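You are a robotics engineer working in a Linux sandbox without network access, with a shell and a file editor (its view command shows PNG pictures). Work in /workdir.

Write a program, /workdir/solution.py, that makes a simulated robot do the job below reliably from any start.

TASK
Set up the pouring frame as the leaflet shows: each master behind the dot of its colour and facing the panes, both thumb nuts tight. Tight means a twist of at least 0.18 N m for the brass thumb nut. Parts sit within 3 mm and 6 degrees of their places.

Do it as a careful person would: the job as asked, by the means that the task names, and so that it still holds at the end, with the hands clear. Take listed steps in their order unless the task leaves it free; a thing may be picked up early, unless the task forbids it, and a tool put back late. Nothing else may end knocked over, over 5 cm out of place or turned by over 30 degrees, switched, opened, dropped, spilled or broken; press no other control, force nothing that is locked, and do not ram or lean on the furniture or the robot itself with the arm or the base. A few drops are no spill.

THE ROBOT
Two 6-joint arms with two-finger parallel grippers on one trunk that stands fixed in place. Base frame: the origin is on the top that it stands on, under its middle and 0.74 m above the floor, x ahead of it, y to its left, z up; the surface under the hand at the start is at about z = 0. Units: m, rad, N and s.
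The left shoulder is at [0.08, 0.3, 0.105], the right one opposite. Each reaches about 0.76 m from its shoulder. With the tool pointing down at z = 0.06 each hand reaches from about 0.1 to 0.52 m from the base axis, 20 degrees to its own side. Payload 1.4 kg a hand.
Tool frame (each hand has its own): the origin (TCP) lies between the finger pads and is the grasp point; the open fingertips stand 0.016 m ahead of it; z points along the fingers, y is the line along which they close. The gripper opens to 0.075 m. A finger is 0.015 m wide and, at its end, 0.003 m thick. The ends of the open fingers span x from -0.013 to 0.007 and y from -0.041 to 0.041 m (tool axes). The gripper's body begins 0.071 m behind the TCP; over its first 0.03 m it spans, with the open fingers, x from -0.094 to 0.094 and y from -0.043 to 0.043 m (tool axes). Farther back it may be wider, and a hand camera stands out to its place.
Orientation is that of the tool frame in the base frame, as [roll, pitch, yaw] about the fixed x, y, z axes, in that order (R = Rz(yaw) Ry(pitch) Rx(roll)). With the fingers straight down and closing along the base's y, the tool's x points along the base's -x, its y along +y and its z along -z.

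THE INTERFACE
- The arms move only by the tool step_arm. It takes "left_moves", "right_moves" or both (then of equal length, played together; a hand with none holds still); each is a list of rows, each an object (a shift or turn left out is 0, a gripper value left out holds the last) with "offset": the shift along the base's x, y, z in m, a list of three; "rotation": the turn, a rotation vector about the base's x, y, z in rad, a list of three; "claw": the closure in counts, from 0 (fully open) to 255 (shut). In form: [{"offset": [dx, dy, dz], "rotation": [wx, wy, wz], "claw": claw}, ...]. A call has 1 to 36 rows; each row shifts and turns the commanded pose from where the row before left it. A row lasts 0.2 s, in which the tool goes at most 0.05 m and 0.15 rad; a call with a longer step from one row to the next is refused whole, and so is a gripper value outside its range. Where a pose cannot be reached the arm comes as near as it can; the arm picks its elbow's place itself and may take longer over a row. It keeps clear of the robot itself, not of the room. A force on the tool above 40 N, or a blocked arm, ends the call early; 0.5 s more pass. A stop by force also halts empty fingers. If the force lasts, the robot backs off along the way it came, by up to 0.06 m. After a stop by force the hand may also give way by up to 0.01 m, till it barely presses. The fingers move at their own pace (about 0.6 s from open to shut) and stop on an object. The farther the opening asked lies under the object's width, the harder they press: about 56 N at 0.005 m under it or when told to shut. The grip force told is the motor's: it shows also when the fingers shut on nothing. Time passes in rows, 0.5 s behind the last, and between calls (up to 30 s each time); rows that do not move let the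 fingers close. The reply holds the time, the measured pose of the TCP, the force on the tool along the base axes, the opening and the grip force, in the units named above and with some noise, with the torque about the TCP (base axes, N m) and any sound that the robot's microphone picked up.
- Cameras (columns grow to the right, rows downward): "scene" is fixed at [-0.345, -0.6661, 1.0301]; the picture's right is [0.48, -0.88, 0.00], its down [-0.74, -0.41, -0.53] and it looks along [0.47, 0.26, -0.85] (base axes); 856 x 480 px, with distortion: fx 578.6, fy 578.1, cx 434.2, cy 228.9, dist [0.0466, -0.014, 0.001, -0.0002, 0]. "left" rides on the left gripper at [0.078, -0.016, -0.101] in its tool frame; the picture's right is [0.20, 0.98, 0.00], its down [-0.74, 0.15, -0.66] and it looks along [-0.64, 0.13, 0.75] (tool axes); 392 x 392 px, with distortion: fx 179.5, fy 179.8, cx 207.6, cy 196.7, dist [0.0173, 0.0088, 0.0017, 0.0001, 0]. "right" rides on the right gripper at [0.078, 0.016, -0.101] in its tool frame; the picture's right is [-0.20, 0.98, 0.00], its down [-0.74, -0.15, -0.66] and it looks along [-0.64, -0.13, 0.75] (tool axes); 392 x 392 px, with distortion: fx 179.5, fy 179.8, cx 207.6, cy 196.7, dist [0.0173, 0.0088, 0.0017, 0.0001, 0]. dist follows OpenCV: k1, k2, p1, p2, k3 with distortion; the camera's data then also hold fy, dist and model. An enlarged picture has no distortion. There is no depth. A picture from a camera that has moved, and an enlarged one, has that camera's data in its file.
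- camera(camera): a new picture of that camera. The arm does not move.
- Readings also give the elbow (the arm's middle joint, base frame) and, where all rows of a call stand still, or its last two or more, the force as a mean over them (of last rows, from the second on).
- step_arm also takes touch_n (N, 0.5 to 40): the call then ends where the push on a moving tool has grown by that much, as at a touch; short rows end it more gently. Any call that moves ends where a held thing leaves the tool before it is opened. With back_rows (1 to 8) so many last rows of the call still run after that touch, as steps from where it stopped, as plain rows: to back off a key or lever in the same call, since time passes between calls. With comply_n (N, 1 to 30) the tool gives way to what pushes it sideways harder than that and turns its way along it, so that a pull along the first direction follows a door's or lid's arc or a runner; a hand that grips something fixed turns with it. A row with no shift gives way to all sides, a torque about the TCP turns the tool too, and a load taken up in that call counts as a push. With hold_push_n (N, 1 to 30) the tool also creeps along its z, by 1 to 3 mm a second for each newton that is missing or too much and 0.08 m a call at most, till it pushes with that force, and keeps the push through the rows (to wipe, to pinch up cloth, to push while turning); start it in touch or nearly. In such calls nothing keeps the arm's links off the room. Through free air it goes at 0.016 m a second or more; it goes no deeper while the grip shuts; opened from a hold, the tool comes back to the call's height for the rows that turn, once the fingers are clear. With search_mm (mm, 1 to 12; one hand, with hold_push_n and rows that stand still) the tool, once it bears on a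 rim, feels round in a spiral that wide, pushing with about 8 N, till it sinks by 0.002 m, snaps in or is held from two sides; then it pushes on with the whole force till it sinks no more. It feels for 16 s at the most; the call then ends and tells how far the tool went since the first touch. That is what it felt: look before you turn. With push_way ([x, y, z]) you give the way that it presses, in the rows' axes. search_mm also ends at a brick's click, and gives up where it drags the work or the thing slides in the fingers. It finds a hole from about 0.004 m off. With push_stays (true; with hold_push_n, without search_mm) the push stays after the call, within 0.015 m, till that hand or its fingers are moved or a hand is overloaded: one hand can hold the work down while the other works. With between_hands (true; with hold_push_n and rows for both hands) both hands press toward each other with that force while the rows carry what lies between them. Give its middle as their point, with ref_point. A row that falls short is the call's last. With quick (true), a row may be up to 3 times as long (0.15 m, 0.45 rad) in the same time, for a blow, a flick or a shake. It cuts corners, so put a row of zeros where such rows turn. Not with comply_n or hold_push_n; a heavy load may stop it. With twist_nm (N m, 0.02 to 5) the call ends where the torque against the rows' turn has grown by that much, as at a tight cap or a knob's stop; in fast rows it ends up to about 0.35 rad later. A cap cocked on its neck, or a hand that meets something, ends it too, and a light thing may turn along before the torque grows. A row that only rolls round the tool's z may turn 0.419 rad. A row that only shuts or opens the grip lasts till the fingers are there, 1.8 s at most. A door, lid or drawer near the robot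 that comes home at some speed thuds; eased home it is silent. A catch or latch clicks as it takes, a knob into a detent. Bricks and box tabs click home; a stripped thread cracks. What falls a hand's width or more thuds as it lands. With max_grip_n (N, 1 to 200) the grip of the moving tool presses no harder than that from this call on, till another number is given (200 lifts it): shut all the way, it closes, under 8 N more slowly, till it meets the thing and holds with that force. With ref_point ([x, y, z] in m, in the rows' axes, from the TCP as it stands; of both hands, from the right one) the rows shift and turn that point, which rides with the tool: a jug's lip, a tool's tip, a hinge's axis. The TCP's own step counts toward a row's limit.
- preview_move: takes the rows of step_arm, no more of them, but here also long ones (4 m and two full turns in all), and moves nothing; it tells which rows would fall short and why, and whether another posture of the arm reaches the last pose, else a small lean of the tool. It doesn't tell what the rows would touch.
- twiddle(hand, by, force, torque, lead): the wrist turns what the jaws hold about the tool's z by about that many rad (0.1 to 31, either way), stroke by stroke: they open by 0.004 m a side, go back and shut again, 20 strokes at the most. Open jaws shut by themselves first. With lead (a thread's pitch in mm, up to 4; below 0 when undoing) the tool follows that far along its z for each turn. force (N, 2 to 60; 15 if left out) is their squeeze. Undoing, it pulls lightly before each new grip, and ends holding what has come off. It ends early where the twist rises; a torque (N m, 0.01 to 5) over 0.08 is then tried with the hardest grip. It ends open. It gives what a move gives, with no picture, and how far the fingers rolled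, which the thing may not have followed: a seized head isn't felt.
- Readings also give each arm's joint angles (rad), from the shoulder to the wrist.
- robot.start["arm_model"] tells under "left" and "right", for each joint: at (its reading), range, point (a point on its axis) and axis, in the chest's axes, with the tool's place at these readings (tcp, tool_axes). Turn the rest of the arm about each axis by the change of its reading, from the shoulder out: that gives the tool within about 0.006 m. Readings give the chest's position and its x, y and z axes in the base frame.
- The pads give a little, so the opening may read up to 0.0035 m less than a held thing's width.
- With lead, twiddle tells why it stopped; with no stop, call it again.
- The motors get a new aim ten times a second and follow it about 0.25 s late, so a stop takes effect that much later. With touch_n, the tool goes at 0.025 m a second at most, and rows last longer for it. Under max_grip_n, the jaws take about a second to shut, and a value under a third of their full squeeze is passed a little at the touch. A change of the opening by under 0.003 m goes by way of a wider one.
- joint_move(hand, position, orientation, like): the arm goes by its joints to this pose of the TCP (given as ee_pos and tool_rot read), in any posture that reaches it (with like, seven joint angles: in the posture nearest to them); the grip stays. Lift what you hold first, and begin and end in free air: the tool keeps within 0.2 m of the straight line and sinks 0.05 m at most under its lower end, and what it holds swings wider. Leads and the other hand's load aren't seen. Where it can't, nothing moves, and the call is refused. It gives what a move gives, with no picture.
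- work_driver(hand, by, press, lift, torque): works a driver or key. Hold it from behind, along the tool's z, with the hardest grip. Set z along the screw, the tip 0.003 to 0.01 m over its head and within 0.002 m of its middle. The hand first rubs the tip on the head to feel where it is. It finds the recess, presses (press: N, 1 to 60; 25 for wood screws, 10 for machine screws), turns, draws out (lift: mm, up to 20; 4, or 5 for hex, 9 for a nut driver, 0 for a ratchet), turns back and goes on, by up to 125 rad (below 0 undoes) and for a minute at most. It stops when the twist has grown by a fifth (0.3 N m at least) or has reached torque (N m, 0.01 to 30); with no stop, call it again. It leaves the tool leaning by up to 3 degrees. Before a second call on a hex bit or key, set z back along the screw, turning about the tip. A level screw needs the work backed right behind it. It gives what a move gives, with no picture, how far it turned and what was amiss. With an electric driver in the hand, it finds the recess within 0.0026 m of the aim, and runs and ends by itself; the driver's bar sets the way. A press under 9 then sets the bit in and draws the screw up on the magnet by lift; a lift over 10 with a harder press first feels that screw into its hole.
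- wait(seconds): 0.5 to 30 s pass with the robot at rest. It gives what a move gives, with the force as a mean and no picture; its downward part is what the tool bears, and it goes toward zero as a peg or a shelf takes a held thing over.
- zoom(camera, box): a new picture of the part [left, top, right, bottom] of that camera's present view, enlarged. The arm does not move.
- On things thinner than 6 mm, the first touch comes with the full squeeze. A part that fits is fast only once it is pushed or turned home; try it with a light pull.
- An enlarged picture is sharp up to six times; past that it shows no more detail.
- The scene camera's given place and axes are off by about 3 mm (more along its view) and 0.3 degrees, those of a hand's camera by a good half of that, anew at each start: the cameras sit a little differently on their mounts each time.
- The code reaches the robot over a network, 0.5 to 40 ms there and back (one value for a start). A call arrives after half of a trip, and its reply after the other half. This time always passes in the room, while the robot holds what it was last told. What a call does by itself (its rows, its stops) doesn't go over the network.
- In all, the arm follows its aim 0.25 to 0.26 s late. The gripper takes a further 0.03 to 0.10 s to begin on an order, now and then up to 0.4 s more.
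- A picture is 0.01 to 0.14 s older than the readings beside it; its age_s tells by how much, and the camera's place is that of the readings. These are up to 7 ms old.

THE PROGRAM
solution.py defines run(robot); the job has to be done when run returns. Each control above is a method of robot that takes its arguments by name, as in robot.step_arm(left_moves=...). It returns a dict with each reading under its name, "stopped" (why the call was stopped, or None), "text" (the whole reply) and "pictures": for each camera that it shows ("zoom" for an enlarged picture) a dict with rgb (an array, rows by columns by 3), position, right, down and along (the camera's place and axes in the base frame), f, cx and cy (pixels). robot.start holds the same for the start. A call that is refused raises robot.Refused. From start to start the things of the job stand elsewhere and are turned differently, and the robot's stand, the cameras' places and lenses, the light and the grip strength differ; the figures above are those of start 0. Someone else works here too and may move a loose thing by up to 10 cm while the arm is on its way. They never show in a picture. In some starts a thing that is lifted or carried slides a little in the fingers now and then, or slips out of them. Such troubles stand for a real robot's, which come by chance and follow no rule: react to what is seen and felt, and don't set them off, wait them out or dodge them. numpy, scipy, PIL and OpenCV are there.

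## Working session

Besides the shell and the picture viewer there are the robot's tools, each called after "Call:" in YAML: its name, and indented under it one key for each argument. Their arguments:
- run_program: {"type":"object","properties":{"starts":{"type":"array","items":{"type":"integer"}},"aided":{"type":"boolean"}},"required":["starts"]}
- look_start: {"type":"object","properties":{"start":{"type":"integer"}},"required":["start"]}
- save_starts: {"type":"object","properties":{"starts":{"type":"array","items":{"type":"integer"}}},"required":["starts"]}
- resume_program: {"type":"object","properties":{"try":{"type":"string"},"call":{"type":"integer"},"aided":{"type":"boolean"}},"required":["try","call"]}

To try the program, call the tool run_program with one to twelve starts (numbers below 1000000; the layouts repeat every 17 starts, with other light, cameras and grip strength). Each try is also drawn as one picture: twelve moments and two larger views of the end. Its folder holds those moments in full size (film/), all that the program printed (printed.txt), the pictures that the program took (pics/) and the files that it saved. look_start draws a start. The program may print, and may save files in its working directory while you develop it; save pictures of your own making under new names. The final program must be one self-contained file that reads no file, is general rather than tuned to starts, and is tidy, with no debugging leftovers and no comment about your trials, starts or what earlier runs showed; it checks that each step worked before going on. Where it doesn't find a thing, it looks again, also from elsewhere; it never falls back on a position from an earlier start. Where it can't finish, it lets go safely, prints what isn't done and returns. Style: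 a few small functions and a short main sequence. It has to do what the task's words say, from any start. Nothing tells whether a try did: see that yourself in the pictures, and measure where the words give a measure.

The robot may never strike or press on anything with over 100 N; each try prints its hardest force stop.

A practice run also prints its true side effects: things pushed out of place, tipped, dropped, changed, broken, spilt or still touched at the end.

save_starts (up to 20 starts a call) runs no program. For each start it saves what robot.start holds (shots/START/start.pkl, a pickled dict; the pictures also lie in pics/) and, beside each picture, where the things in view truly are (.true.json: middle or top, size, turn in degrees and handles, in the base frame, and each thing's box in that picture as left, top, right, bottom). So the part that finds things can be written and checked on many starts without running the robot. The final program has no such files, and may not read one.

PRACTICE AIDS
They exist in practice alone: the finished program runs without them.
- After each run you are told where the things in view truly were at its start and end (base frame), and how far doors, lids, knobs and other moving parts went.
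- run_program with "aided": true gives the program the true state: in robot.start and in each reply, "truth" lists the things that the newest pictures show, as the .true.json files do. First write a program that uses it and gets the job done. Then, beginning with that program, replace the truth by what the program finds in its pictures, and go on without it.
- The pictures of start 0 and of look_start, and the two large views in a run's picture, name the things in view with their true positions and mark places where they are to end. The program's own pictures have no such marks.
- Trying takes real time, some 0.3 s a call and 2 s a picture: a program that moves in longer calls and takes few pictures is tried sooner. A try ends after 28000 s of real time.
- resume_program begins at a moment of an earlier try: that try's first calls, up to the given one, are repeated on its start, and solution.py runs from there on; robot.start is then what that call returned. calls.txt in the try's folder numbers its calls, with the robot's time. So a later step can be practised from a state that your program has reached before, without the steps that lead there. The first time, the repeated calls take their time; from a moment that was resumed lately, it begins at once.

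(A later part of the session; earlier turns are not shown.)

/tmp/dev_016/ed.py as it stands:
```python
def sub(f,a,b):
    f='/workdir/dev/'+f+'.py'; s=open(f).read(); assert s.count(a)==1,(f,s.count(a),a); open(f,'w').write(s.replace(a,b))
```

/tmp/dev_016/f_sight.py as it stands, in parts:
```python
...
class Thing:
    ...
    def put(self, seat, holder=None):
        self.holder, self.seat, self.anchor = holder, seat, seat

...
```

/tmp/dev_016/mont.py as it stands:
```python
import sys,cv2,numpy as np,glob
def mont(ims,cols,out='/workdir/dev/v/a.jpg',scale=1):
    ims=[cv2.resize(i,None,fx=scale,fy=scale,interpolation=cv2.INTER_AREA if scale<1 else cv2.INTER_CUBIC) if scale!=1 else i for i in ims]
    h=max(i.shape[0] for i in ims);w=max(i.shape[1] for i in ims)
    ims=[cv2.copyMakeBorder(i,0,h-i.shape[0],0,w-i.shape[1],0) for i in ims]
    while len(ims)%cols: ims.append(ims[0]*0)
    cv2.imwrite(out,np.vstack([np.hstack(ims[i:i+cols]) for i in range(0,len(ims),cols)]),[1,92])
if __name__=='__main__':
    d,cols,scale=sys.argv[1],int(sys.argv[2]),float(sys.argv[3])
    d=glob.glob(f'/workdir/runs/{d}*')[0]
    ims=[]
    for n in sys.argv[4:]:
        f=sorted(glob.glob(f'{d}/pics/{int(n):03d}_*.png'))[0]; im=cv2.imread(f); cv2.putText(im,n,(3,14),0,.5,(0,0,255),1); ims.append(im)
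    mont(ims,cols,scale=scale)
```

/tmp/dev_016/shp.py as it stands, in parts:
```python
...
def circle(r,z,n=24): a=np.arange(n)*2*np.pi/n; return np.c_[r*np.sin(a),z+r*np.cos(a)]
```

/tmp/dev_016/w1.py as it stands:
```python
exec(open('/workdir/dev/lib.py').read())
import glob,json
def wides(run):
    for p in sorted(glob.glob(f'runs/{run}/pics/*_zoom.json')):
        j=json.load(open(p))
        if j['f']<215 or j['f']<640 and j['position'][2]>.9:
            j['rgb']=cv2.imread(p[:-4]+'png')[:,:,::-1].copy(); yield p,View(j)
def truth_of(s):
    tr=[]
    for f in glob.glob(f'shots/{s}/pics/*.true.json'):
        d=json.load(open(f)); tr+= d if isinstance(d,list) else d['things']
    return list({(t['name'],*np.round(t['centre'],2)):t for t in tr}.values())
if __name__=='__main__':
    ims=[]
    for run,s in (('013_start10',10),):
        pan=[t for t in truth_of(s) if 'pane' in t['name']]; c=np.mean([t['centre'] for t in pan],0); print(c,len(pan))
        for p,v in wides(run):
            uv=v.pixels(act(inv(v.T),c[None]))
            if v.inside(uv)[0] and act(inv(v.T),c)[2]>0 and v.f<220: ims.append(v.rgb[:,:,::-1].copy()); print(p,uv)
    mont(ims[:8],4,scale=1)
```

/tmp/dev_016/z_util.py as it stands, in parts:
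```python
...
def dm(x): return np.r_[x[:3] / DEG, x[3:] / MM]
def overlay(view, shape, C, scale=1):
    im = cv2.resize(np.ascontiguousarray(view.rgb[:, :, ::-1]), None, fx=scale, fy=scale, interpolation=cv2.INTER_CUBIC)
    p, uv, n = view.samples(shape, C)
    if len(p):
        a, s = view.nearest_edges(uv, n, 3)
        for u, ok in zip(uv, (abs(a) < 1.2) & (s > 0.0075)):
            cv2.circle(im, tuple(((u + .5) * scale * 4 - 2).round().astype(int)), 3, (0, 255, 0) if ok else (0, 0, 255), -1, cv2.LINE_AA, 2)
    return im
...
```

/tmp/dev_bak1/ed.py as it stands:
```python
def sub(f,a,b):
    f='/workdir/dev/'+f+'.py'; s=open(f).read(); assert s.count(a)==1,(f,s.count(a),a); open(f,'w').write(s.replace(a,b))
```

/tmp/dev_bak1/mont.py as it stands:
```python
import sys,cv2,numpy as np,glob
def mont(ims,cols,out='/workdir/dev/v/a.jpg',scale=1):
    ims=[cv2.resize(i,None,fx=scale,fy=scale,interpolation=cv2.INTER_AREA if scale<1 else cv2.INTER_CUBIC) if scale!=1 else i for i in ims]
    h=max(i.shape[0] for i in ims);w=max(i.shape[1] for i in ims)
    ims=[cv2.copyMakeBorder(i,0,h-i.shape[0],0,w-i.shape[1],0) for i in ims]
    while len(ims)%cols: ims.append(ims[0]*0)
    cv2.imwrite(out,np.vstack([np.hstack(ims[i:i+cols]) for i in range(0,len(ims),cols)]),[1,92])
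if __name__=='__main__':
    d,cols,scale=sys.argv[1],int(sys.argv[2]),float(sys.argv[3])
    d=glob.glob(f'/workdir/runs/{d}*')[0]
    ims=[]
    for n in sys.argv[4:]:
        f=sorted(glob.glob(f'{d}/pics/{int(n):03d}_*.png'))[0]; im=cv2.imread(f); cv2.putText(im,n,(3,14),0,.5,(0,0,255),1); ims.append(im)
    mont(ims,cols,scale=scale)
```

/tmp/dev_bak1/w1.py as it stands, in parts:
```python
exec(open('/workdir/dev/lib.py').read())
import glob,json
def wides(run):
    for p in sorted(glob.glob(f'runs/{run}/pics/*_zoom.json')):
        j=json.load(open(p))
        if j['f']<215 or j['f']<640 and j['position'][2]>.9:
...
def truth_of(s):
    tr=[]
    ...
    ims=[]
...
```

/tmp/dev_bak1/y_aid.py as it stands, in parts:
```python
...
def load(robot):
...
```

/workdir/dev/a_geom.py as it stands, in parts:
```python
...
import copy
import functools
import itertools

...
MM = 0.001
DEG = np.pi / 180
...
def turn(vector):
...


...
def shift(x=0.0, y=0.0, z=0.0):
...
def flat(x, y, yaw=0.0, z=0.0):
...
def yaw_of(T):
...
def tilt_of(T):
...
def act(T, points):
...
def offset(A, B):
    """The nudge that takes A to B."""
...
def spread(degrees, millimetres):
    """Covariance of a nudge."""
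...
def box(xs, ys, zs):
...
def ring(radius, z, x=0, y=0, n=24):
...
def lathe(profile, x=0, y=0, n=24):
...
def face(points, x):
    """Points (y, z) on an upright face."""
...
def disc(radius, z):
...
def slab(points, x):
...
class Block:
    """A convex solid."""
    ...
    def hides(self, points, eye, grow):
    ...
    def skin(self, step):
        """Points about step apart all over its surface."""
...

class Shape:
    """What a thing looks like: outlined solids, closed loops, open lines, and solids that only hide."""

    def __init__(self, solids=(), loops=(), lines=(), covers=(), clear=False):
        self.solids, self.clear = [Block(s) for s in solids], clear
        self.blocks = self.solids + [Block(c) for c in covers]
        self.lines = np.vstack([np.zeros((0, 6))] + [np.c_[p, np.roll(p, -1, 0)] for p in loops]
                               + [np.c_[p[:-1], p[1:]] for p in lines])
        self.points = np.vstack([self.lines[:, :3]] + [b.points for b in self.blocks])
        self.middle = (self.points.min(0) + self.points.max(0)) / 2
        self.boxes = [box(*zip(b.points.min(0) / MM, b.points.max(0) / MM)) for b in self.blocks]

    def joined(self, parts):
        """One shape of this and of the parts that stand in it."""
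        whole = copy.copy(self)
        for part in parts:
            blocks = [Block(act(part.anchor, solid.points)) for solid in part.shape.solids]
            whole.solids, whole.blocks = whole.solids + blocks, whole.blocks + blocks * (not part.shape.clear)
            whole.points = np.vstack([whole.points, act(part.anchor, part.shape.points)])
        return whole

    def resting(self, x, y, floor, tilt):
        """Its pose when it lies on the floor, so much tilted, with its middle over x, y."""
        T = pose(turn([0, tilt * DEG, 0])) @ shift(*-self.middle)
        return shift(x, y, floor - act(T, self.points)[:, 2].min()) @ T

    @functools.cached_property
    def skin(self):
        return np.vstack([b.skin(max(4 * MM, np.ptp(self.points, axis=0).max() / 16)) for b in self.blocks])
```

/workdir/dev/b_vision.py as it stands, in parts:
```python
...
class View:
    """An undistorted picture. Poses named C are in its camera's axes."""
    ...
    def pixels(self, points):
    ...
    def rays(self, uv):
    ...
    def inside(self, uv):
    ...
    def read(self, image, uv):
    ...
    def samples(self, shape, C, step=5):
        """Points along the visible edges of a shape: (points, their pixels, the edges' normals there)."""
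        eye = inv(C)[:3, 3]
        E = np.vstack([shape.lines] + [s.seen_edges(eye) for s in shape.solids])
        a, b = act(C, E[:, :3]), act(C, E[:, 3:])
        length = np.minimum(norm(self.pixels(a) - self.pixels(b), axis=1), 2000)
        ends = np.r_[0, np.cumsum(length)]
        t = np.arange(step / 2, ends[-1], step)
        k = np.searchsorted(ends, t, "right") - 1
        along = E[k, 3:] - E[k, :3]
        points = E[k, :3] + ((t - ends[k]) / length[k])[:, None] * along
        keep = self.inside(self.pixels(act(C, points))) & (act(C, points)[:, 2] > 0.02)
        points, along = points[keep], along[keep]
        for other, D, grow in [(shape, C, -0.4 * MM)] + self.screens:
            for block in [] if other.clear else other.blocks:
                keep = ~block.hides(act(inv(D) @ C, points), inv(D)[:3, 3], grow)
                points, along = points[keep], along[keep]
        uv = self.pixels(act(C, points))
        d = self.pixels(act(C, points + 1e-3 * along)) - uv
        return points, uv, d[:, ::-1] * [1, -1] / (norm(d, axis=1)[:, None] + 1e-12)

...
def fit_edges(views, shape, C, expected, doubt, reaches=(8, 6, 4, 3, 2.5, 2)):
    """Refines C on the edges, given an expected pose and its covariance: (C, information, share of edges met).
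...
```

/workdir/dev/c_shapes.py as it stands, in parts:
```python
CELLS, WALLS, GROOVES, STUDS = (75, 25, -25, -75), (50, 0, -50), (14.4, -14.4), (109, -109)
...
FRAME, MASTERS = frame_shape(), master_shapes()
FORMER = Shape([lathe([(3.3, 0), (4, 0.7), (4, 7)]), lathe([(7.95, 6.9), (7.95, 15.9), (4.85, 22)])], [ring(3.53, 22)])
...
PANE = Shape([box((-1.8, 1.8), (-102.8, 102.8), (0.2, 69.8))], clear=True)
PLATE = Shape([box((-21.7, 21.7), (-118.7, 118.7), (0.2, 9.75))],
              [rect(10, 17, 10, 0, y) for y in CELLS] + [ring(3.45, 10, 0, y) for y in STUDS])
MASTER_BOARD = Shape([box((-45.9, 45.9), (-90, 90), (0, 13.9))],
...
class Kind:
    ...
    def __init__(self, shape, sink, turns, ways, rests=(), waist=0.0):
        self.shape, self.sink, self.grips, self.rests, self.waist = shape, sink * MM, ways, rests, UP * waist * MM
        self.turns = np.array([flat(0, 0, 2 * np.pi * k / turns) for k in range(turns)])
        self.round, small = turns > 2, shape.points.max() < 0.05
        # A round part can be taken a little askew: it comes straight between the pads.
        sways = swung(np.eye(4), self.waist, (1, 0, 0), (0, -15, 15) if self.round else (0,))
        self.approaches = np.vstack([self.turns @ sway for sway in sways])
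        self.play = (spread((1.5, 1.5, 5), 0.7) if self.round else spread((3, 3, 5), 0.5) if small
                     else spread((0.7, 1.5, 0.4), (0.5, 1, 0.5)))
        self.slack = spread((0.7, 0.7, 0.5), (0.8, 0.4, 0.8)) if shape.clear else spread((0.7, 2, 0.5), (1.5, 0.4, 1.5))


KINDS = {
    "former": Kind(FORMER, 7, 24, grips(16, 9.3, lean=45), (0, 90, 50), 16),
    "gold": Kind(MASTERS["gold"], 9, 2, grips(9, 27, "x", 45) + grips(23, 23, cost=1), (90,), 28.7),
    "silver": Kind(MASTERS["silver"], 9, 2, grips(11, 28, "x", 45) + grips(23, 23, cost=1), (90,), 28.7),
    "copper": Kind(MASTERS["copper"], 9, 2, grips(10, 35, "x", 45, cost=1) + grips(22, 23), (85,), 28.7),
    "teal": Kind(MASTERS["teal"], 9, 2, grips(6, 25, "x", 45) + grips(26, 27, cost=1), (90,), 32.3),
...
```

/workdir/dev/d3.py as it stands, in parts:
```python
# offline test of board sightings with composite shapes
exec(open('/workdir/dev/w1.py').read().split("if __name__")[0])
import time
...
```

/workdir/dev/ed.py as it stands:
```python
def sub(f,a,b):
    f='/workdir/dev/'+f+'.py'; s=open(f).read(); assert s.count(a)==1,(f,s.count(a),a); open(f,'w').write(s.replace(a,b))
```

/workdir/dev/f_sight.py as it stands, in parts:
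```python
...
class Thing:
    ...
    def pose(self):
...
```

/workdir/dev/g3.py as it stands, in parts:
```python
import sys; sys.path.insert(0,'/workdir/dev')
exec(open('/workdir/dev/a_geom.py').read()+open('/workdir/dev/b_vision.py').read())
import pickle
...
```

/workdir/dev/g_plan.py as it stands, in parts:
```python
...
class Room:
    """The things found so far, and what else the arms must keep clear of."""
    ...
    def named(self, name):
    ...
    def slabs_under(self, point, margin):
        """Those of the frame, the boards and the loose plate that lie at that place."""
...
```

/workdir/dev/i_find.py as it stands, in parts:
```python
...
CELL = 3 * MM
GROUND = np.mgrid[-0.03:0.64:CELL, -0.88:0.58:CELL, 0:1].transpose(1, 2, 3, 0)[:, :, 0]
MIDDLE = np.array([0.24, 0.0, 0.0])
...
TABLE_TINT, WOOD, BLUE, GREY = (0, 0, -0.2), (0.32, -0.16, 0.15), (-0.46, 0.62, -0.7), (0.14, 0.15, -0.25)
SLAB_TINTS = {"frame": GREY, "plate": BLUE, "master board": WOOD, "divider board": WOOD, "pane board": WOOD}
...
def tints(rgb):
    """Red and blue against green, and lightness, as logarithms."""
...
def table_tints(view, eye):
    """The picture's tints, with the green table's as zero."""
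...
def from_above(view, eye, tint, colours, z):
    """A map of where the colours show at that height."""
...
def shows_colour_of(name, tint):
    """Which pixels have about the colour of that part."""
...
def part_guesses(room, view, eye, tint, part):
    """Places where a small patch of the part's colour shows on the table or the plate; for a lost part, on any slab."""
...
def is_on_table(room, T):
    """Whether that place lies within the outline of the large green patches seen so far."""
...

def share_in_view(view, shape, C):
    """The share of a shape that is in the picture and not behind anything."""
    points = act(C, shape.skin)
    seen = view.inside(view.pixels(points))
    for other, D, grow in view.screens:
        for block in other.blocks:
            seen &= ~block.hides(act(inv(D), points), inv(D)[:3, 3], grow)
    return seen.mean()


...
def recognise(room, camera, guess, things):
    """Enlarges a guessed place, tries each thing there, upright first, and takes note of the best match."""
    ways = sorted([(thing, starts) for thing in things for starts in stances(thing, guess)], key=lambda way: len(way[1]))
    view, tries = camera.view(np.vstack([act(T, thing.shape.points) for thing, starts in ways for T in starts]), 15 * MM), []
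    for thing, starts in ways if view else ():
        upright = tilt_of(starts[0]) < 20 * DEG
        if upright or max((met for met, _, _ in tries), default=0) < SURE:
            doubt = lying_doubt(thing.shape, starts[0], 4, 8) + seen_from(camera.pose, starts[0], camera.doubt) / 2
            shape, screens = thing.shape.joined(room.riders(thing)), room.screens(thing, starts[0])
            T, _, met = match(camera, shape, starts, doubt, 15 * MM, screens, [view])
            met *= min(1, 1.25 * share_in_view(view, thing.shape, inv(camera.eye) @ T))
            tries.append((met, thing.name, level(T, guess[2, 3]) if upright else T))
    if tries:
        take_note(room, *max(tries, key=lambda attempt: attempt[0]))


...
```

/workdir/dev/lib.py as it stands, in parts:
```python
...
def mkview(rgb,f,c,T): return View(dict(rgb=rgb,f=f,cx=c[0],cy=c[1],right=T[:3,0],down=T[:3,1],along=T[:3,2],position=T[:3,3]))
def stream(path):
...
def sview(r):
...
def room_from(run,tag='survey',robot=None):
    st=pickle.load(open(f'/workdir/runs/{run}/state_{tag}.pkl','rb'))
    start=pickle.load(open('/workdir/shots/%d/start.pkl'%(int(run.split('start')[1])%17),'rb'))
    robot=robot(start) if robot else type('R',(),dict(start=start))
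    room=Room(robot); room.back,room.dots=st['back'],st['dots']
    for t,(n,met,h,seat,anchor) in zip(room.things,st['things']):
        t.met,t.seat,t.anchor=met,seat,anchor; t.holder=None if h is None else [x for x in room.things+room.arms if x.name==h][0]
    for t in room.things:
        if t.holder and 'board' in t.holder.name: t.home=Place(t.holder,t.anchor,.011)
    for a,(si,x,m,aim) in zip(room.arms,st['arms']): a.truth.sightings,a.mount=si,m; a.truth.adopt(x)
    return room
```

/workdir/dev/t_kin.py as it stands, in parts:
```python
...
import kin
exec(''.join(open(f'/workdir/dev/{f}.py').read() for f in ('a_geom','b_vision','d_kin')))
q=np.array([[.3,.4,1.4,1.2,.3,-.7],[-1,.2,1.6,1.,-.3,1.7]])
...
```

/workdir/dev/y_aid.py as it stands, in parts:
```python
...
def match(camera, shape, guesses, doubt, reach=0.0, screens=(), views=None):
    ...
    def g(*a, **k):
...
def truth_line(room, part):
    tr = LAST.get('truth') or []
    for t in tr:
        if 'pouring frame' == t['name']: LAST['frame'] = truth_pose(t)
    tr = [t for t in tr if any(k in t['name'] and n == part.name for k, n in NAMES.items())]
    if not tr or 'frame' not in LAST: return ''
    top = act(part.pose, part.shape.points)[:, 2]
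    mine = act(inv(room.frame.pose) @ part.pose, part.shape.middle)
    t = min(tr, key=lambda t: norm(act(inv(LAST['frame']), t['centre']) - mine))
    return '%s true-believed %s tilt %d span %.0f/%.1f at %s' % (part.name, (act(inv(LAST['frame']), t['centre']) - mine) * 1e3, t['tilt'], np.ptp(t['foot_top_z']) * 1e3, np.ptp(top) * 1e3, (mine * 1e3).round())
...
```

```bash
cd /workdir; cat > dev/d4.py <<'E'
exec(open('/workdir/dev/w1.py').read().split("if __name__")[0])
class Cam:
    def __init__(s,r): s.eye=r['eye']
    def screens(s): return []
def rematch(r,shape,guesses,doubt,reach):
    v=sview(r); scr=[(a,r['eye']@b) for a,b,_ in v.screens]
    return match(Cam(r),shape,guesses,doubt,reach,scr,[v])
if __name__=='__main__':
  for s in (19,24,32):
    for r in stream(f'runs/016_start{s}/matches.pkl'):
        if r['name'] in MASTERS and abs(np.sqrt(r['doubt'][2,2])/DEG-5)<.01:
            out=[]
            for d in (KINDS[r['name']].play,spread((3,3,5),.3),spread((5,5,5),.4)):
                T,_,met=rematch(r,MASTERS[r['name']],[r['guess']],d,4*MM); out.append('%.2f %s'%(met,dm(offset(r['guess'],T)).round(1)))
            print(s,r['n'],r['name'],'%.2f'%r['met'],*out,sep=' | ')
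E
python3 dev/d4.py
cat > dev/w4.py <<'E'
exec(open('/workdir/dev/w1.py').read().split("if __name__")[0])
ims=[]
for run in sys.argv[1:]:
    s=int(run.split('start')[1]); tr=truth_of(s%17)
    try: room=room_from(run)
    except FileNotFoundError: room=Room(type('R',(),dict(start=pickle.load(open('shots/%d/start.pkl'%(s%17),'rb')))))
    parts=[t for t in room.things if t.name in('former','nut')]; P=[t.pose[:3,3] for t in parts if t.known]
    for t in parts: t.put(None); t.met=0
    G=[]
    for p,v in wides(run):
        tint=table_tints(v,v.T); room.green += (from_above(v, v.T, tint, [TABLE_TINT], 0) > 0.9) - from_above(v, v.T, tint, [WOOD], 0).round()
        G+=[(g[:3,3],is_on_table(room,g)) for g in part_guesses(room,v,v.T,tint,parts[0])]
    im=np.dstack([(room.green==0)*90,(room.green>0)*160,(room.green<0)*160]).astype(np.uint8)
    px=lambda p: tuple(((p[:2]-GROUND[0,0,:2])/CELL)[::-1].round().astype(int))
    for p in P: cv2.circle(im,px(p),6,(255,255,255),1)
    for p,ok in G: cv2.circle(im,px(p),2,(0,255,255) if ok else (255,0,255),-1)
    cv2.putText(im,str(s),(3,14),0,.5,(255,255,255),1); ims.append(im[::1])
mont(ims,2,scale=1)
E
python3 dev/w4.py 016_start19 016_start24 016_start27 016_start30 016_start32 016_start33
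```

```text
19 | 143 | silver | 0.70 | 0.66 [ 3.5  0.6  1.6 -0.  -0.1  0.2] | 0.71 [ 3.8  0.5  1.3 -0.  -0.   0.1] | 0.70 [ 5.1  0.5 -0.4  0.  -0.  -0. ]
19 | 152 | gold | 0.71 | 0.80 [-0.3  3.2 -0.7  0.2  0.   0.2] | 0.80 [-0.1  3.4 -0.8  0.1  0.   0.1] | 0.80 [-0.2  3.3 -0.8  0.1 -0.   0.1]
19 | 162 | copper | 0.47 | 0.68 [ 2.  -4.1 -1.2 -0.2 -0.2 -0.2] | 0.69 [ 2.5 -4.4 -0.6 -0.2 -0.  -0. ] | 0.66 [ 2.3 -4.4 -0.5 -0.2 -0.1 -0. ]
19 | 164 | copper | 0.54 | 0.65 [ 4.1 -4.1 -1.   0.6 -0.1  0. ] | 0.49 [ 4.5 -3.1 -2.2  0.2 -0.1 -0. ] | 0.61 [ 4.3 -3.8 -1.3  0.5 -0.1  0. ]
19 | 182 | teal | 0.00 | 0.00 [ 2.1 -0.6  0.9 -0.  -0.1 -0.1] | 0.00 [ 2.4 -0.6  1.  -0.  -0.1 -0.1] | 0.00 [ 2.5 -0.7  0.4 -0.  -0.  -0. ]
19 | 184 | teal | 0.79 | 0.84 [ 1.  -0.1 -0.7 -0.2 -0.1 -0. ] | 0.83 [ 1.  -0.2 -0.6 -0.1 -0.  -0. ] | 0.80 [ 1.1 -0.1 -0.7 -0.1 -0.  -0. ]
24 | 145 | silver | 0.48 | 0.61 [-3.7  0.4 -0.3  0.5  0.1  0.2] | 0.65 [-4.2  0.8 -0.4  0.3  0.   0.1] | 0.66 [-4.3  0.6 -0.6  0.4 -0.   0.1]
24 | 147 | silver | 0.68 | 0.74 [-1.4  1.1 -0.   0.1  0.   0. ] | 0.77 [-1.4  1.1 -0.   0.   0.   0. ] | 0.75 [-1.6  1.2 -0.   0.  -0.  -0. ]
24 | 156 | gold | 0.85 | 0.88 [-0.7 -0.3 -0.3 -0.1  0.   0.2] | 0.87 [-0.5 -0.3 -0.4 -0.   0.   0.1] | 0.88 [-0.6 -0.3 -0.4 -0.1 -0.   0.2]
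24 | 165 | copper | 0.71 | 0.76 [ 0.1 -0.6  0.6 -0.4 -0.1  0.1] | 0.81 [-0.1 -0.8  0.7 -0.2 -0.   0. ] | 0.76 [ 0.1 -0.7  0.7 -0.3 -0.   0. ]
24 | 175 | teal | 0.93 | 0.93 [-0.1 -0.5  1.1 -0.1  0.   0. ] | 0.93 [-0.2 -0.6  1.2 -0.   0.   0. ] | 0.92 [ 0.1 -0.6  1.2 -0.   0.   0. ]
32 | 125 | silver | 0.72 | 0.71 [-1.1  0.8 -0.5  0.2 -0.   0. ] | 0.70 [-1.1  1.  -0.5  0.1 -0.   0. ] | 0.72 [-1.2  0.9 -0.5  0.2 -0.  -0. ]
32 | 134 | gold | 0.78 | 0.82 [-1.9 -0.3  0.5 -0.2  0.1  0.1] | 0.85 [-1.8 -0.4  0.4 -0.2  0.   0. ] | 0.81 [-2.  -0.3  0.4 -0.2  0.   0.1]
32 | 143 | copper | 0.67 | 0.69 [ 1.  -1.3  0.1 -0.1 -0.1 -0.2] | 0.67 [ 1.  -1.4  0.1 -0.1 -0.  -0.1] | 0.67 [ 1.  -1.3  0.1 -0.1 -0.1 -0.1]
32 | 153 | teal | 0.93 | 0.92 [ 0.6  0.1  0.5  0.  -0.  -0. ] | 0.92 [ 0.6  0.1  0.4  0.  -0.  -0. ] | 0.93 [ 0.8  0.1  0.5  0.  -0.   0. ]
```

View /workdir/dev/v/a.jpg

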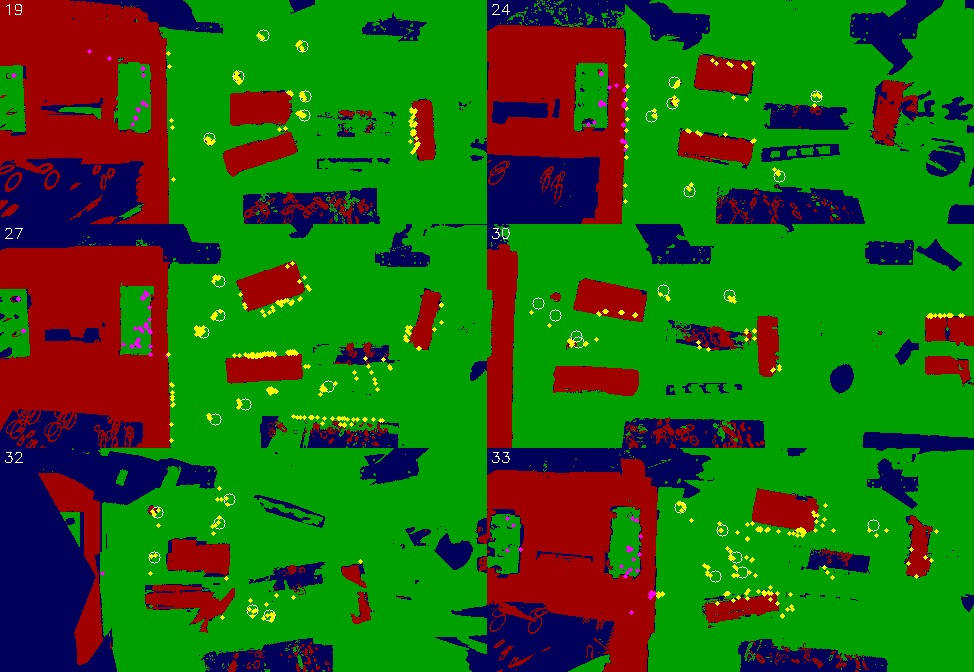

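```bash
cd /workdir; cat > dev/d5.py <<'E'
exec(open('/workdir/dev/d4.py').read().split("if __name__")[0])
ims=[]
for s,ns in ((19,(143,)),(24,(145,147)),(32,(125,))):
    for r in stream(f'runs/016_start{s}/matches.pkl'):
        if r['n'] in ns:
            v=sview(r); C=inv(r['eye'])@r['guess']; sh=MASTERS['silver']; c=v.pixels(act(C,np.array([0,0,.027]))); h=v.f*.024/norm(C[:3,3])
            k=int(np.ceil(150/h))
            for im in (cv2.resize(v.rgb[:,:,::-1].copy(),None,fx=k,fy=k,interpolation=cv2.INTER_CUBIC),overlay(v,sh,C,k)):
                ims.append(cv2.resize(cv2.getRectSubPix(im,(int(2*h*k),)*2,tuple(c*k)),(300,300)))
mont(ims[::2]+ims[1::2],4,scale=1)
E
python3 dev/d5.py
```

```text
Traceback (most recent call last):
  File "/workdir/dev/d5.py", line 1, in <module>
    exec(open('/workdir/dev/d4.py').read().split("if __name__")[0])
    ~~~~^^^^^^^^^^^^^^^^^^^^^^^^^^^^^^^^^^^^^^^^^^^^^^^^^^^^^^^^^^^
  File "<string>", line 1
    exec(open('/workdir/dev/w1.py').read().split("
                                                 ^
SyntaxError: unterminated string literal (detected at line 1)
```

View /workdir/dev/v/a.jpg

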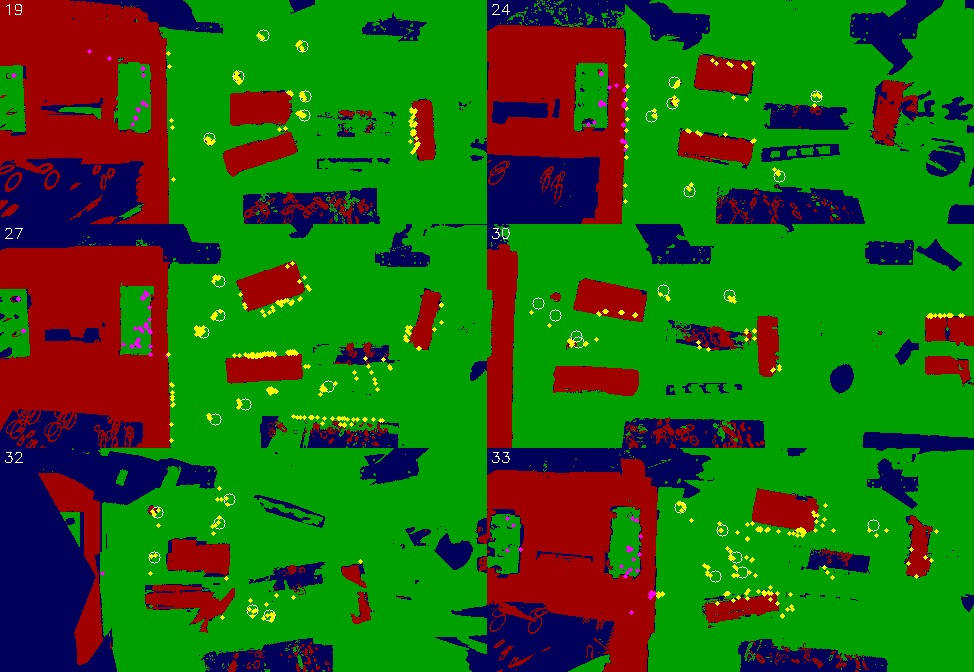

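```bash
cd /workdir; cat >> dev/lib.py <<'E'
import glob,json
def wides(run):
    for p in sorted(glob.glob(f'runs/{run}/pics/*_zoom.json')):
        j=json.load(open(p))
        if j['f']<215 or j['f']<640 and j['position'][2]>.9:
            j['rgb']=cv2.imread(p[:-4]+'png')[:,:,::-1].copy(); yield p,View(j)
class Cam:
    def __init__(s,r): s.eye=r['eye']
    def screens(s): return []
def rematch(r,shape,guesses,doubt,reach):
    v=sview(r); scr=[(a,r['eye']@b) for a,b,_ in v.screens]
    return match(Cam(r),shape,guesses,doubt,reach,scr,[v])
def crop(r,sh,T,size=.024,px=300):
    v=sview(r); C=inv(r['eye'])@T; c=v.pixels(act(C,sh.middle)); h=v.f*size/norm(act(C,sh.middle)); k=int(np.ceil(px/2/h))
    return [cv2.resize(cv2.getRectSubPix(im,(int(2*h*k),)*2,tuple(c*k)),(px,px)) for im in (cv2.resize(v.rgb[:,:,::-1].copy(),None,fx=k,fy=k,interpolation=cv2.INTER_CUBIC),overlay(v,sh,C,k))]
E
cat > dev/d5.py <<'E'
exec(open('/workdir/dev/lib.py').read())
ims=[]
for s,ns in ((19,(143,)),(24,(145,147)),(32,(125,))):
    for r in stream(f'runs/016_start{s}/matches.pkl'):
        if r['n'] in ns: ims+=crop(r,MASTERS['silver'],r['guess'])
mont(ims[::2]+ims[1::2],4,scale=1)
E
python3 dev/d5.py
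```

```text
(no output)
```

View /workdir/dev/v/a.jpg

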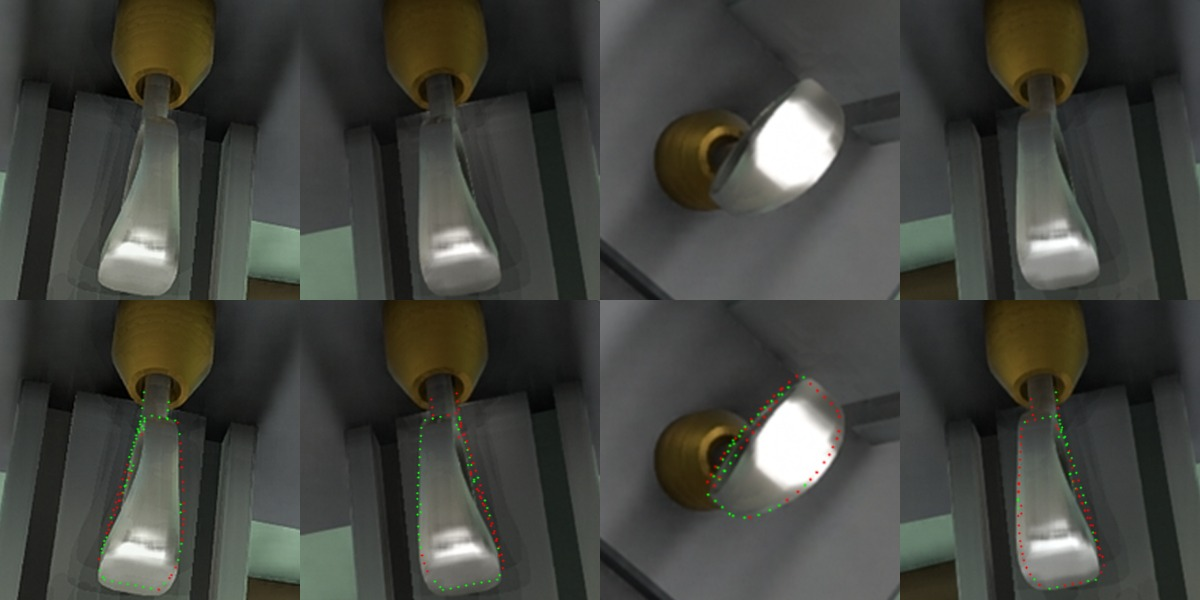

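```bash
cd /workdir; cat > dev/d6.py <<'E'
exec(open('/workdir/dev/lib.py').read())
R=[r for s in (19,24,32) for r in stream(f'runs/016_start{s}/matches.pkl') if r['name']=='silver' and r['met']>.45]
V=[sview(r) for r in R]; print(len(R))
stem = lathe([(1.5, 0), (2, 0.6), (2, 18)], n=8)
def mk(p):
    rim,bore=disc(p[0],28.7),disc(p[1],28.7)
    thick, inner = (np.interp(q[:, 1], (17.4, 28.7, 40), p[2:5]) for q in (rim, bore))
    return Shape([np.vstack([slab(rim, thick), box((-p[5], p[5]), (-p[6], p[6]), [p[7]])]), stem], [face(bore, inner), face(bore, -inner)])
def score(p):
    sh=mk(p); return np.array([fit_edges([v],sh,inv(r['eye'])@r['T'],inv(r['eye'])@r['guess'],r['doubt'],(4,3,2))[2] for r,v in zip(R,V)])
p=np.array([11.3,9.7,2.3,2.7,5.6,4.2,4.5,41.2]); best=score(p); print(best)
for step in (.6,.3,.3,.15):
    for k in range(8):
        for d in (step,-step):
            q=p.copy(); q[k]+=d; s=score(q)
            if s.mean()>best.mean()+.002: p,best=q,s; break
    print(p,best.mean())
print(best)
E
timeout 550 python3 dev/d6.py
```

```text
16
[0.61 0.7  0.77 0.85 0.66 0.72 0.64 0.8  0.76 0.56 0.74 0.78 0.7  0.8  0.76 0.72]
[11.9  9.1  2.3  2.1  5.   4.2  5.1 41.2] 0.8614911217687415
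[11.9  8.8  2.3  2.1  5.   4.2  5.1 41.2] 0.8738353421571281
[11.9  8.8  2.3  2.1  5.   4.2  5.1 41.2] 0.8738353421571281
[11.9   8.8   2.3   2.1   5.    4.2   5.25 41.2 ] 0.8760131209097664
[0.9  0.97 0.97 0.99 0.8  0.83 0.85 0.85 0.98 0.77 0.8  0.86 0.91 0.92 0.96 0.66]
```

```bash
cd /workdir; cat > dev/d7.py <<'E'
exec(open('/workdir/dev/lib.py').read())
name=sys.argv[1]
R=[r for s in (19,24,32) for r in stream(f'runs/016_start{s}/matches.pkl') if r['name']==name and r['met']>.45]
V=[sview(r) for r in R]
stem = lathe([(1.5, 0), (2, 0.6), (2, 18)], n=8)
def copper(p): return Shape([slab(disc(p[0], 28.7), p[1]), lathe([(p[2], p[3]), (p[4], p[5]), (p[6], p[7])], n=8), stem],[face(disc(p[8], 28.7), x) for x in (-p[1], p[1])])
def gold(p): return Shape([np.vstack([slab(disc(p[0], 28.7), p[1]), slab(disc(p[2], 28.7), p[3])]), stem],[face(disc(p[4], 28.7), x) for x in (-p[1], p[1])])
mk=globals()[name]
def score(p):
    sh=mk(p); return np.array([fit_edges([v],sh,inv(r['eye'])@r['T'],inv(r['eye'])@r['guess'],r['doubt'],(4,3,2))[2] for r,v in zip(R,V)])
p=np.array(dict(copper=[11.1,2,2.8,39.8,5.15,45.7,3.8,47,9.75],gold=[11.1,4.4,11.55,1.5,9.8])[name]); best=score(p); print(name,best)
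for step in (.6,.3,.3,.15):
    for k in range(len(p)):
        for d in (step,-step):
            q=p.copy(); q[k]+=d; s=score(q)
            if s.mean()>best.mean()+.003: p,best=q,s; break
print(name,p,best.mean(),best)
E
timeout 550 python3 dev/d7.py copper & timeout 550 python3 dev/d7.py gold; wait
```

```text
gold [0.76 0.88 0.81 0.68 0.85 0.86 0.86 0.85 0.87 0.76 0.76 0.79]
gold [11.1   4.4  11.55  2.4  10.85] 0.8894880047212758 [0.82 0.84 0.86 0.73 0.97 1.   0.96 0.98 0.9  0.85 0.92 0.85]
copper [0.73 0.73 0.66 0.69 0.4  0.51 0.75 0.79 0.73 0.76 0.73 0.73 0.72 0.67]
copper [10.95  2.    2.8  39.2   5.15 45.4   3.8  47.   10.8 ] 0.7588535517250998 [0.81 0.78 0.76 0.73 0.44 0.54 0.81 0.82 0.81 0.87 0.89 0.88 0.88 0.61]
```

```bash
cd /workdir/dev; python3 - <<'E'
from ed import sub
sub('c_shapes','disc(11.3, 28.7), disc(9.7, 28.7)','disc(11.8, 28.7), disc(8.9, 28.7)')
sub('c_shapes','(2.3, 2.7, 5.6)','(2.3, 2.1, 5)')
sub('c_shapes','(-4.5, 4.5), [41.2]','(-5.2, 5.2), [41.2]')
sub('c_shapes','28.7), 1.5)]','28.7), 2.4)]')
sub('c_shapes','(2.8, 39.8), (5.15, 45.7)','(2.8, 39.3), (5.15, 45.5)')
sub('k_main','3.5 * DEG','4.5 * DEG')
sub('i_find','room.slabs_under(spot, 0)','room.slabs_under(spot, 5 * MM)')
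sub('i_find','''green[norm(GROUND - spot, axis=2) < 40 * MM].sum() > 250''','''green[norm(GROUND - spot, axis=2) < 40 * MM].sum() * CELL ** 2 > 0.0029''')
sub('i_find','''    return sorted(guesses, key=lambda guess: norm(guess[:3, 3] - (MIDDLE if part.near is None else part.near)))[:12]''','''    return guesses if part.near is None else sorted(guesses, key=lambda guess: norm(guess[:3, 3] - part.near))[:12]''')
E
cd /workdir; cat > dev/d8.py <<'E'
exec(open('/workdir/dev/lib.py').read())
import time
ims=[]
room=Room(type('R',(),dict(start=pickle.load(open('shots/1/start.pkl','rb')))))
class C2:
    doubt=spread(.4,3)
    def __init__(s,v): s.v=v; s.eye=s.pose=v.T
    def screens(s): return []
    def view(s,*a): return s.v
_m=match
def match(*a):
    r=_m(*a); out.append('%s%.0f:%.2f'%('F' if a[1] is FORMER else 'N',tilt_of(r[0])/DEG,r[2])); res.append((r[2],a[1],r[0])); return r
for p in sorted(glob.glob('runs/*_start1/pics/*_zoom.json')):
    j=json.load(open(p))
    if j['f']<500 or j['f']<2000 and j['position'][2]>.9: continue
    j['rgb']=cv2.imread(p[:-4]+'png')[:,:,::-1].copy(); v=View(j); P=act(inv(v.T),np.array([.418,.068,.01])); uv=v.pixels(P)
    if P[2]<0 or not (v.inside(uv-30) and v.inside(uv+30)): continue
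    t=tints(v.rgb); m=((t[...,1]<-.55)&(t[...,0]>0)).astype(np.uint8); n,_,st,c=cv2.connectedComponentsWithStats(m)
    c=[x for x,s in zip(c[1:],st[1:]) if s[4]>(8e-3*v.f/P[2])**2]
    if not c: continue
    c=min(c,key=lambda x:norm(x-uv))
    if norm(c-uv)>.03*v.f/P[2]: continue
    ray=v.T[:3,:3]@v.rays(c); g=v.T[:3,3]+ray*(.008-v.T[2,3])/ray[2]; out=[];res=[]; t0=time.time()
    recognise(room,C2(v),flat(*g[:2]),[room.named('former')[0],room.named('nut')[0]]); met,sh,T=max(res,key=lambda r:r[0])
    print(p[5:],'%.1f px/mm'%(v.f/P[2]/1e3),*out,act(T,sh.middle)*1e3,'%.0f'%(yaw_of(T)/DEG),'%.1fs'%(time.time()-t0))
    ims+=crop(dict(png=cv2.imencode('.png',v.rgb)[1],f=v.f,c=v.centre,eye=v.T,screens=[]),sh,T,.025,200)
    if len(ims)>=12: break
mont(ims,6,scale=1)
E
timeout 550 python3 dev/d8.py
```

```text
003_start1/pics/010_zoom.json 1.7 px/mm N0:0.49 N0:0.43 N90:0.48 N50:0.63 N91:0.49 N54:0.58 [417.77  47.     9.86] -0 7.8s
004_start1/pics/011_zoom.json 1.7 px/mm N0:0.46 N0:0.44 N90:0.58 N50:0.63 N92:0.36 N54:0.58 [417.73  46.99   9.9 ] 0 5.2s
012_start1/pics/037_zoom.json 1.7 px/mm N0:0.51 N0:0.31 N90:0.50 N49:0.63 N94:0.43 N58:0.50 [431.28  69.93   9.77] 168 2.2s
012_start1/pics/089_zoom.json 3.6 px/mm N0:0.45 N0:0.30 N87:0.58 N46:0.58 N90:0.46 N49:0.33 [425.3   82.13  12.25] -10 1.7s
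012_start1/pics/105_zoom.json 3.7 px/mm N0:0.39 N0:0.25 N90:0.34 N47:0.80 N92:0.29 N49:0.28 [427.29  67.26  12.53] -9 1.4s
```

View /workdir/dev/v/a.jpg

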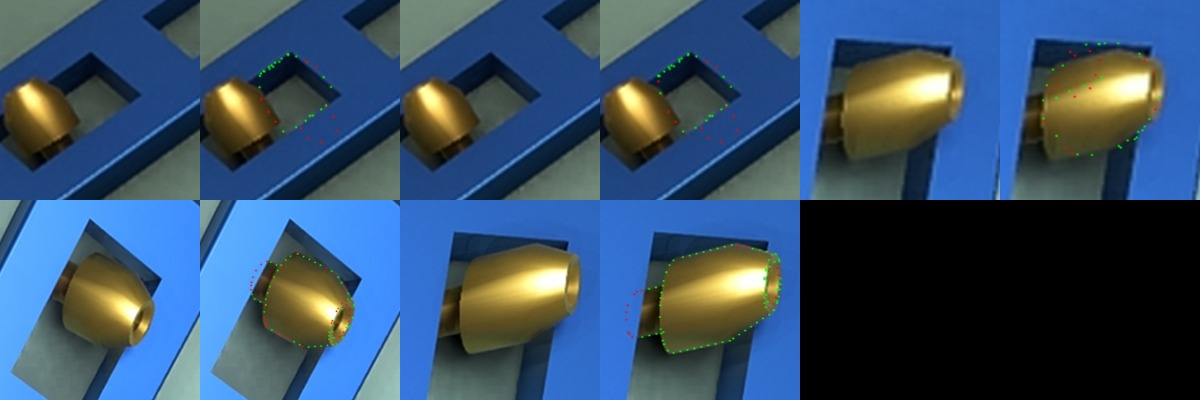

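```bash
cd /workdir/dev; python3 - <<'E'
from ed import sub
s=open('a_geom.py').read()
a=s.index('class Shape:')
s=s[:a]+'''class Shape:
    """What a thing looks like: outlined solids (clear ones hide nothing), closed loops, open lines, and covers that only hide."""

    def __init__(self, solids=(), loops=(), lines=(), covers=(), clear=False):
        self.solids, covers = [Block(s) for s in solids], [Block(c) for c in covers]
        self.blocks, self.hiders = (self.solids, covers) if clear else (self.solids + covers,) * 2
        self.lines = np.vstack([np.zeros((0, 6))] + [np.c_[p, np.roll(p, -1, 0)] for p in loops]
                               + [np.c_[p[:-1], p[1:]] for p in lines])
        self.points = np.vstack([self.lines[:, :3]] + [b.points for b in self.blocks])
        self.length = np.ptp(self.points, axis=0).max()
        self.skin = np.vstack([b.skin(max(4 * MM, self.length / 16)) for b in self.blocks] or [self.points])
        self.middle = self.skin.mean(0)
        self.boxes = [box(*zip(b.points.min(0) / MM, b.points.max(0) / MM)) for b in self.blocks]

    def joined(self, parts):
        """One shape of this and of the parts that stand in it."""
        whole = copy.copy(self)
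        for part in parts:
            blocks = [Block(act(part.anchor, solid.points)) for solid in part.shape.solids]
            whole.solids, whole.hiders = whole.solids + blocks, whole.hiders + blocks * bool(part.shape.hiders)
            whole.points = np.vstack([whole.points, act(part.anchor, part.shape.points)])
        return whole

    def resting(self, x, y, floor, tilt):
        """Its pose when it lies on the floor, so much tilted, with its middle over x, y."""
        T = pose(turn([0, tilt * DEG, 0])) @ shift(*-self.middle)
        return shift(x, y, floor - act(T, self.points)[:, 2].min()) @ T
'''
s=s.replace('import functools\n','')
open('a_geom.py','w').write(s)
sub('b_vision','for block in [] if other.clear else other.blocks:','for block in other.hiders:')
sub('c_shapes','''[ring(3.45, 10, 0, y) for y in STUDS])''','''[ring(3.45, 10, 0, y) for y in STUDS], clear=True,
              covers=[box(xs, ys, (0.2, 9.75)) for xs, ys in [((s * 10, s * 21.7), (-92, 92)) for s in (1, -1)]
                      + [((-21.7, 21.7), ys) for ys in ((-118.7, -92), (-58, -42), (-8, 8), (42, 58), (92, 118.7))]])''')
sub('c_shapes','if shape.clear else','if shape is PANE else')
sub('i_find','''def share_in_view(view, shape, C):
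    """The share of a shape that is in the picture and not behind anything."""
    points = act(C, shape.skin)
    seen = view.inside(view.pixels(points))
    for other, D, grow in view.screens:
        for block in other.blocks:
            seen &= ~block.hides(act(inv(D), points), inv(D)[:3, 3], grow)
    return seen.mean()
''','''def credit(view, eye, thing, T):
    """How far to believe a match: less where much of the thing is out of sight, or where a part lacks its colour."""
    points = act(inv(eye) @ T, thing.shape.skin)
    seen = view.inside(view.pixels(points))
    for other, D, _ in view.screens:
        for block in other.hiders:
            seen &= ~block.hides(act(inv(D), points), inv(D)[:3, 3], -1 * MM)
    coloured = shows_colour_of(thing.name, view.read(table_tints(view, eye), view.pixels(points)[None]))[0]
    return min(1, 1.3 * seen.mean(), 1 if thing.name in SLAB_TINTS else 2.5 * (seen & coloured).mean())
''')
sub('i_find','''match(camera, shape, starts, doubt, 15 * MM, screens, [view])
            met *= min(1, 1.25 * share_in_view(view, thing.shape, inv(camera.eye) @ T))
            tries.append((met, thing.name,''','''match(camera, shape, starts, doubt, np.clip(shape.length / 3, 9 * MM, 15 * MM), screens, [view])
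            tries.append((met * credit(view, camera.eye, thing, T), thing.name,''')
sub('y_aid',"part.pose, part.shape.middle)\n    t =","part.pose, (part.shape.points.min(0) + part.shape.points.max(0)) / 2)\n    t =")
E
cd /workdir; python3 - <<'E'
s=open('dev/d8.py').read()
s=s.replace("_m=match\n","""_m=match; _c=credit
def credit(*a):
    r=_c(*a); out[-1]+='*%.2f'%r; res[-1]=(res[-1][0]*r,*res[-1][1:]); return r
plate=room.named('plate')[0]
""").replace("'F' if a[1] is FORMER","'F' if a[1].lines is FORMER.lines")
s=s.replace("out=[];res=[]; t0","out=[];res=[]; plate.put(flat(.416,.037,-3*DEG)); plate.put(_m(C2(v),PLATE,[plate.pose@shift(*(g-(.418,.068,0))[:2])],spread((.5,.5,3),(10,10,3)),.012,[],[v])[0]); plate.met=1; t0")
open('dev/d8.py','w').write(s)
E
timeout 550 python3 dev/d8.py;  python3 dev/w4.py 016_start27 016_start30 016_start32 016_start33
```

```text
003_start1/pics/010_zoom.json 1.7 px/mm F0:0.56*1.00 N0:0.58*0.70 F89:0.29*0.96 F47:0.62*1.00 N88:0.59*1.00 N52:0.53*0.79 [425.13  64.35   9.06] -87 7.4s
004_start1/pics/011_zoom.json 1.7 px/mm F0:0.61*1.00 N0:0.50*0.65 F88:0.35*0.70 F46:0.55*1.00 N89:0.51*1.00 N53:0.51*0.78 [424.02  61.4   10.15] -0 7.7s
012_start1/pics/037_zoom.json 1.7 px/mm F0:0.52*1.00 N0:0.55*0.77 F91:0.69*0.95 F50:0.57*0.57 N103:0.66*1.00 N54:0.54*0.87 [425.62  67.4   12.29] -69 3.2s
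012_start1/pics/089_zoom.json 3.6 px/mm F0:0.53*1.00 N0:0.50*0.75 F94:0.53*0.98 F53:0.63*1.00 N90:0.61*1.00 N52:0.66*0.69 [426.77  81.51   9.83] 105 4.0s
012_start1/pics/105_zoom.json 3.7 px/mm F0:0.41*1.00 N0:0.39*0.79 F95:0.75*1.00 F52:0.52*1.00 N92:0.35*1.00 N52:0.45*0.92 [429.01  71.52   8.16] -84 3.3s
```

View /workdir/dev/v/a.jpg

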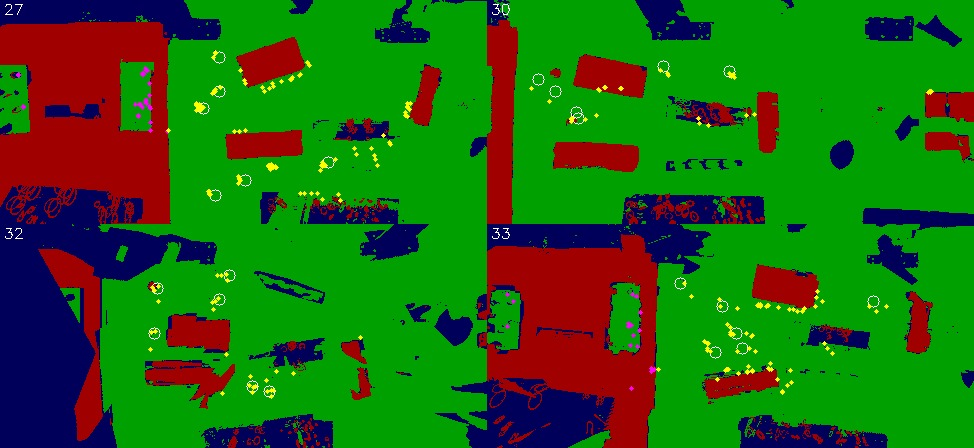

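```bash
cd /workdir; python3 - <<'E'
s=open('dev/d8.py').read()
s=s.replace("    ims+=crop(dict(png=cv2.imencode('.png',v.rgb)[1],f=v.f,c=v.centre,eye=v.T,screens=[]),sh,T,.025,200)\n","""    r=dict(png=cv2.imencode('.png',v.rgb)[1],f=v.f,c=v.centre,eye=v.T,screens=[('PLATE',inv(v.T)@plate.pose)])
    ims+=[crop(r,sh,T,.025,200)[1] for _,sh,T in res if sh.lines is FORMER.lines]+[cv2.resize(overlay(mkview(v.rgb,v.f,v.centre,v.T),PLATE,inv(v.T)@plate.pose),(200,200))]
""").replace(">=12",">=24").replace("mont(ims,6,","mont(ims[8:],4,")
open('dev/d8.py','w').write(s)
E
timeout 550 python3 dev/d8.py >/dev/null
```

```text
(no output)
```

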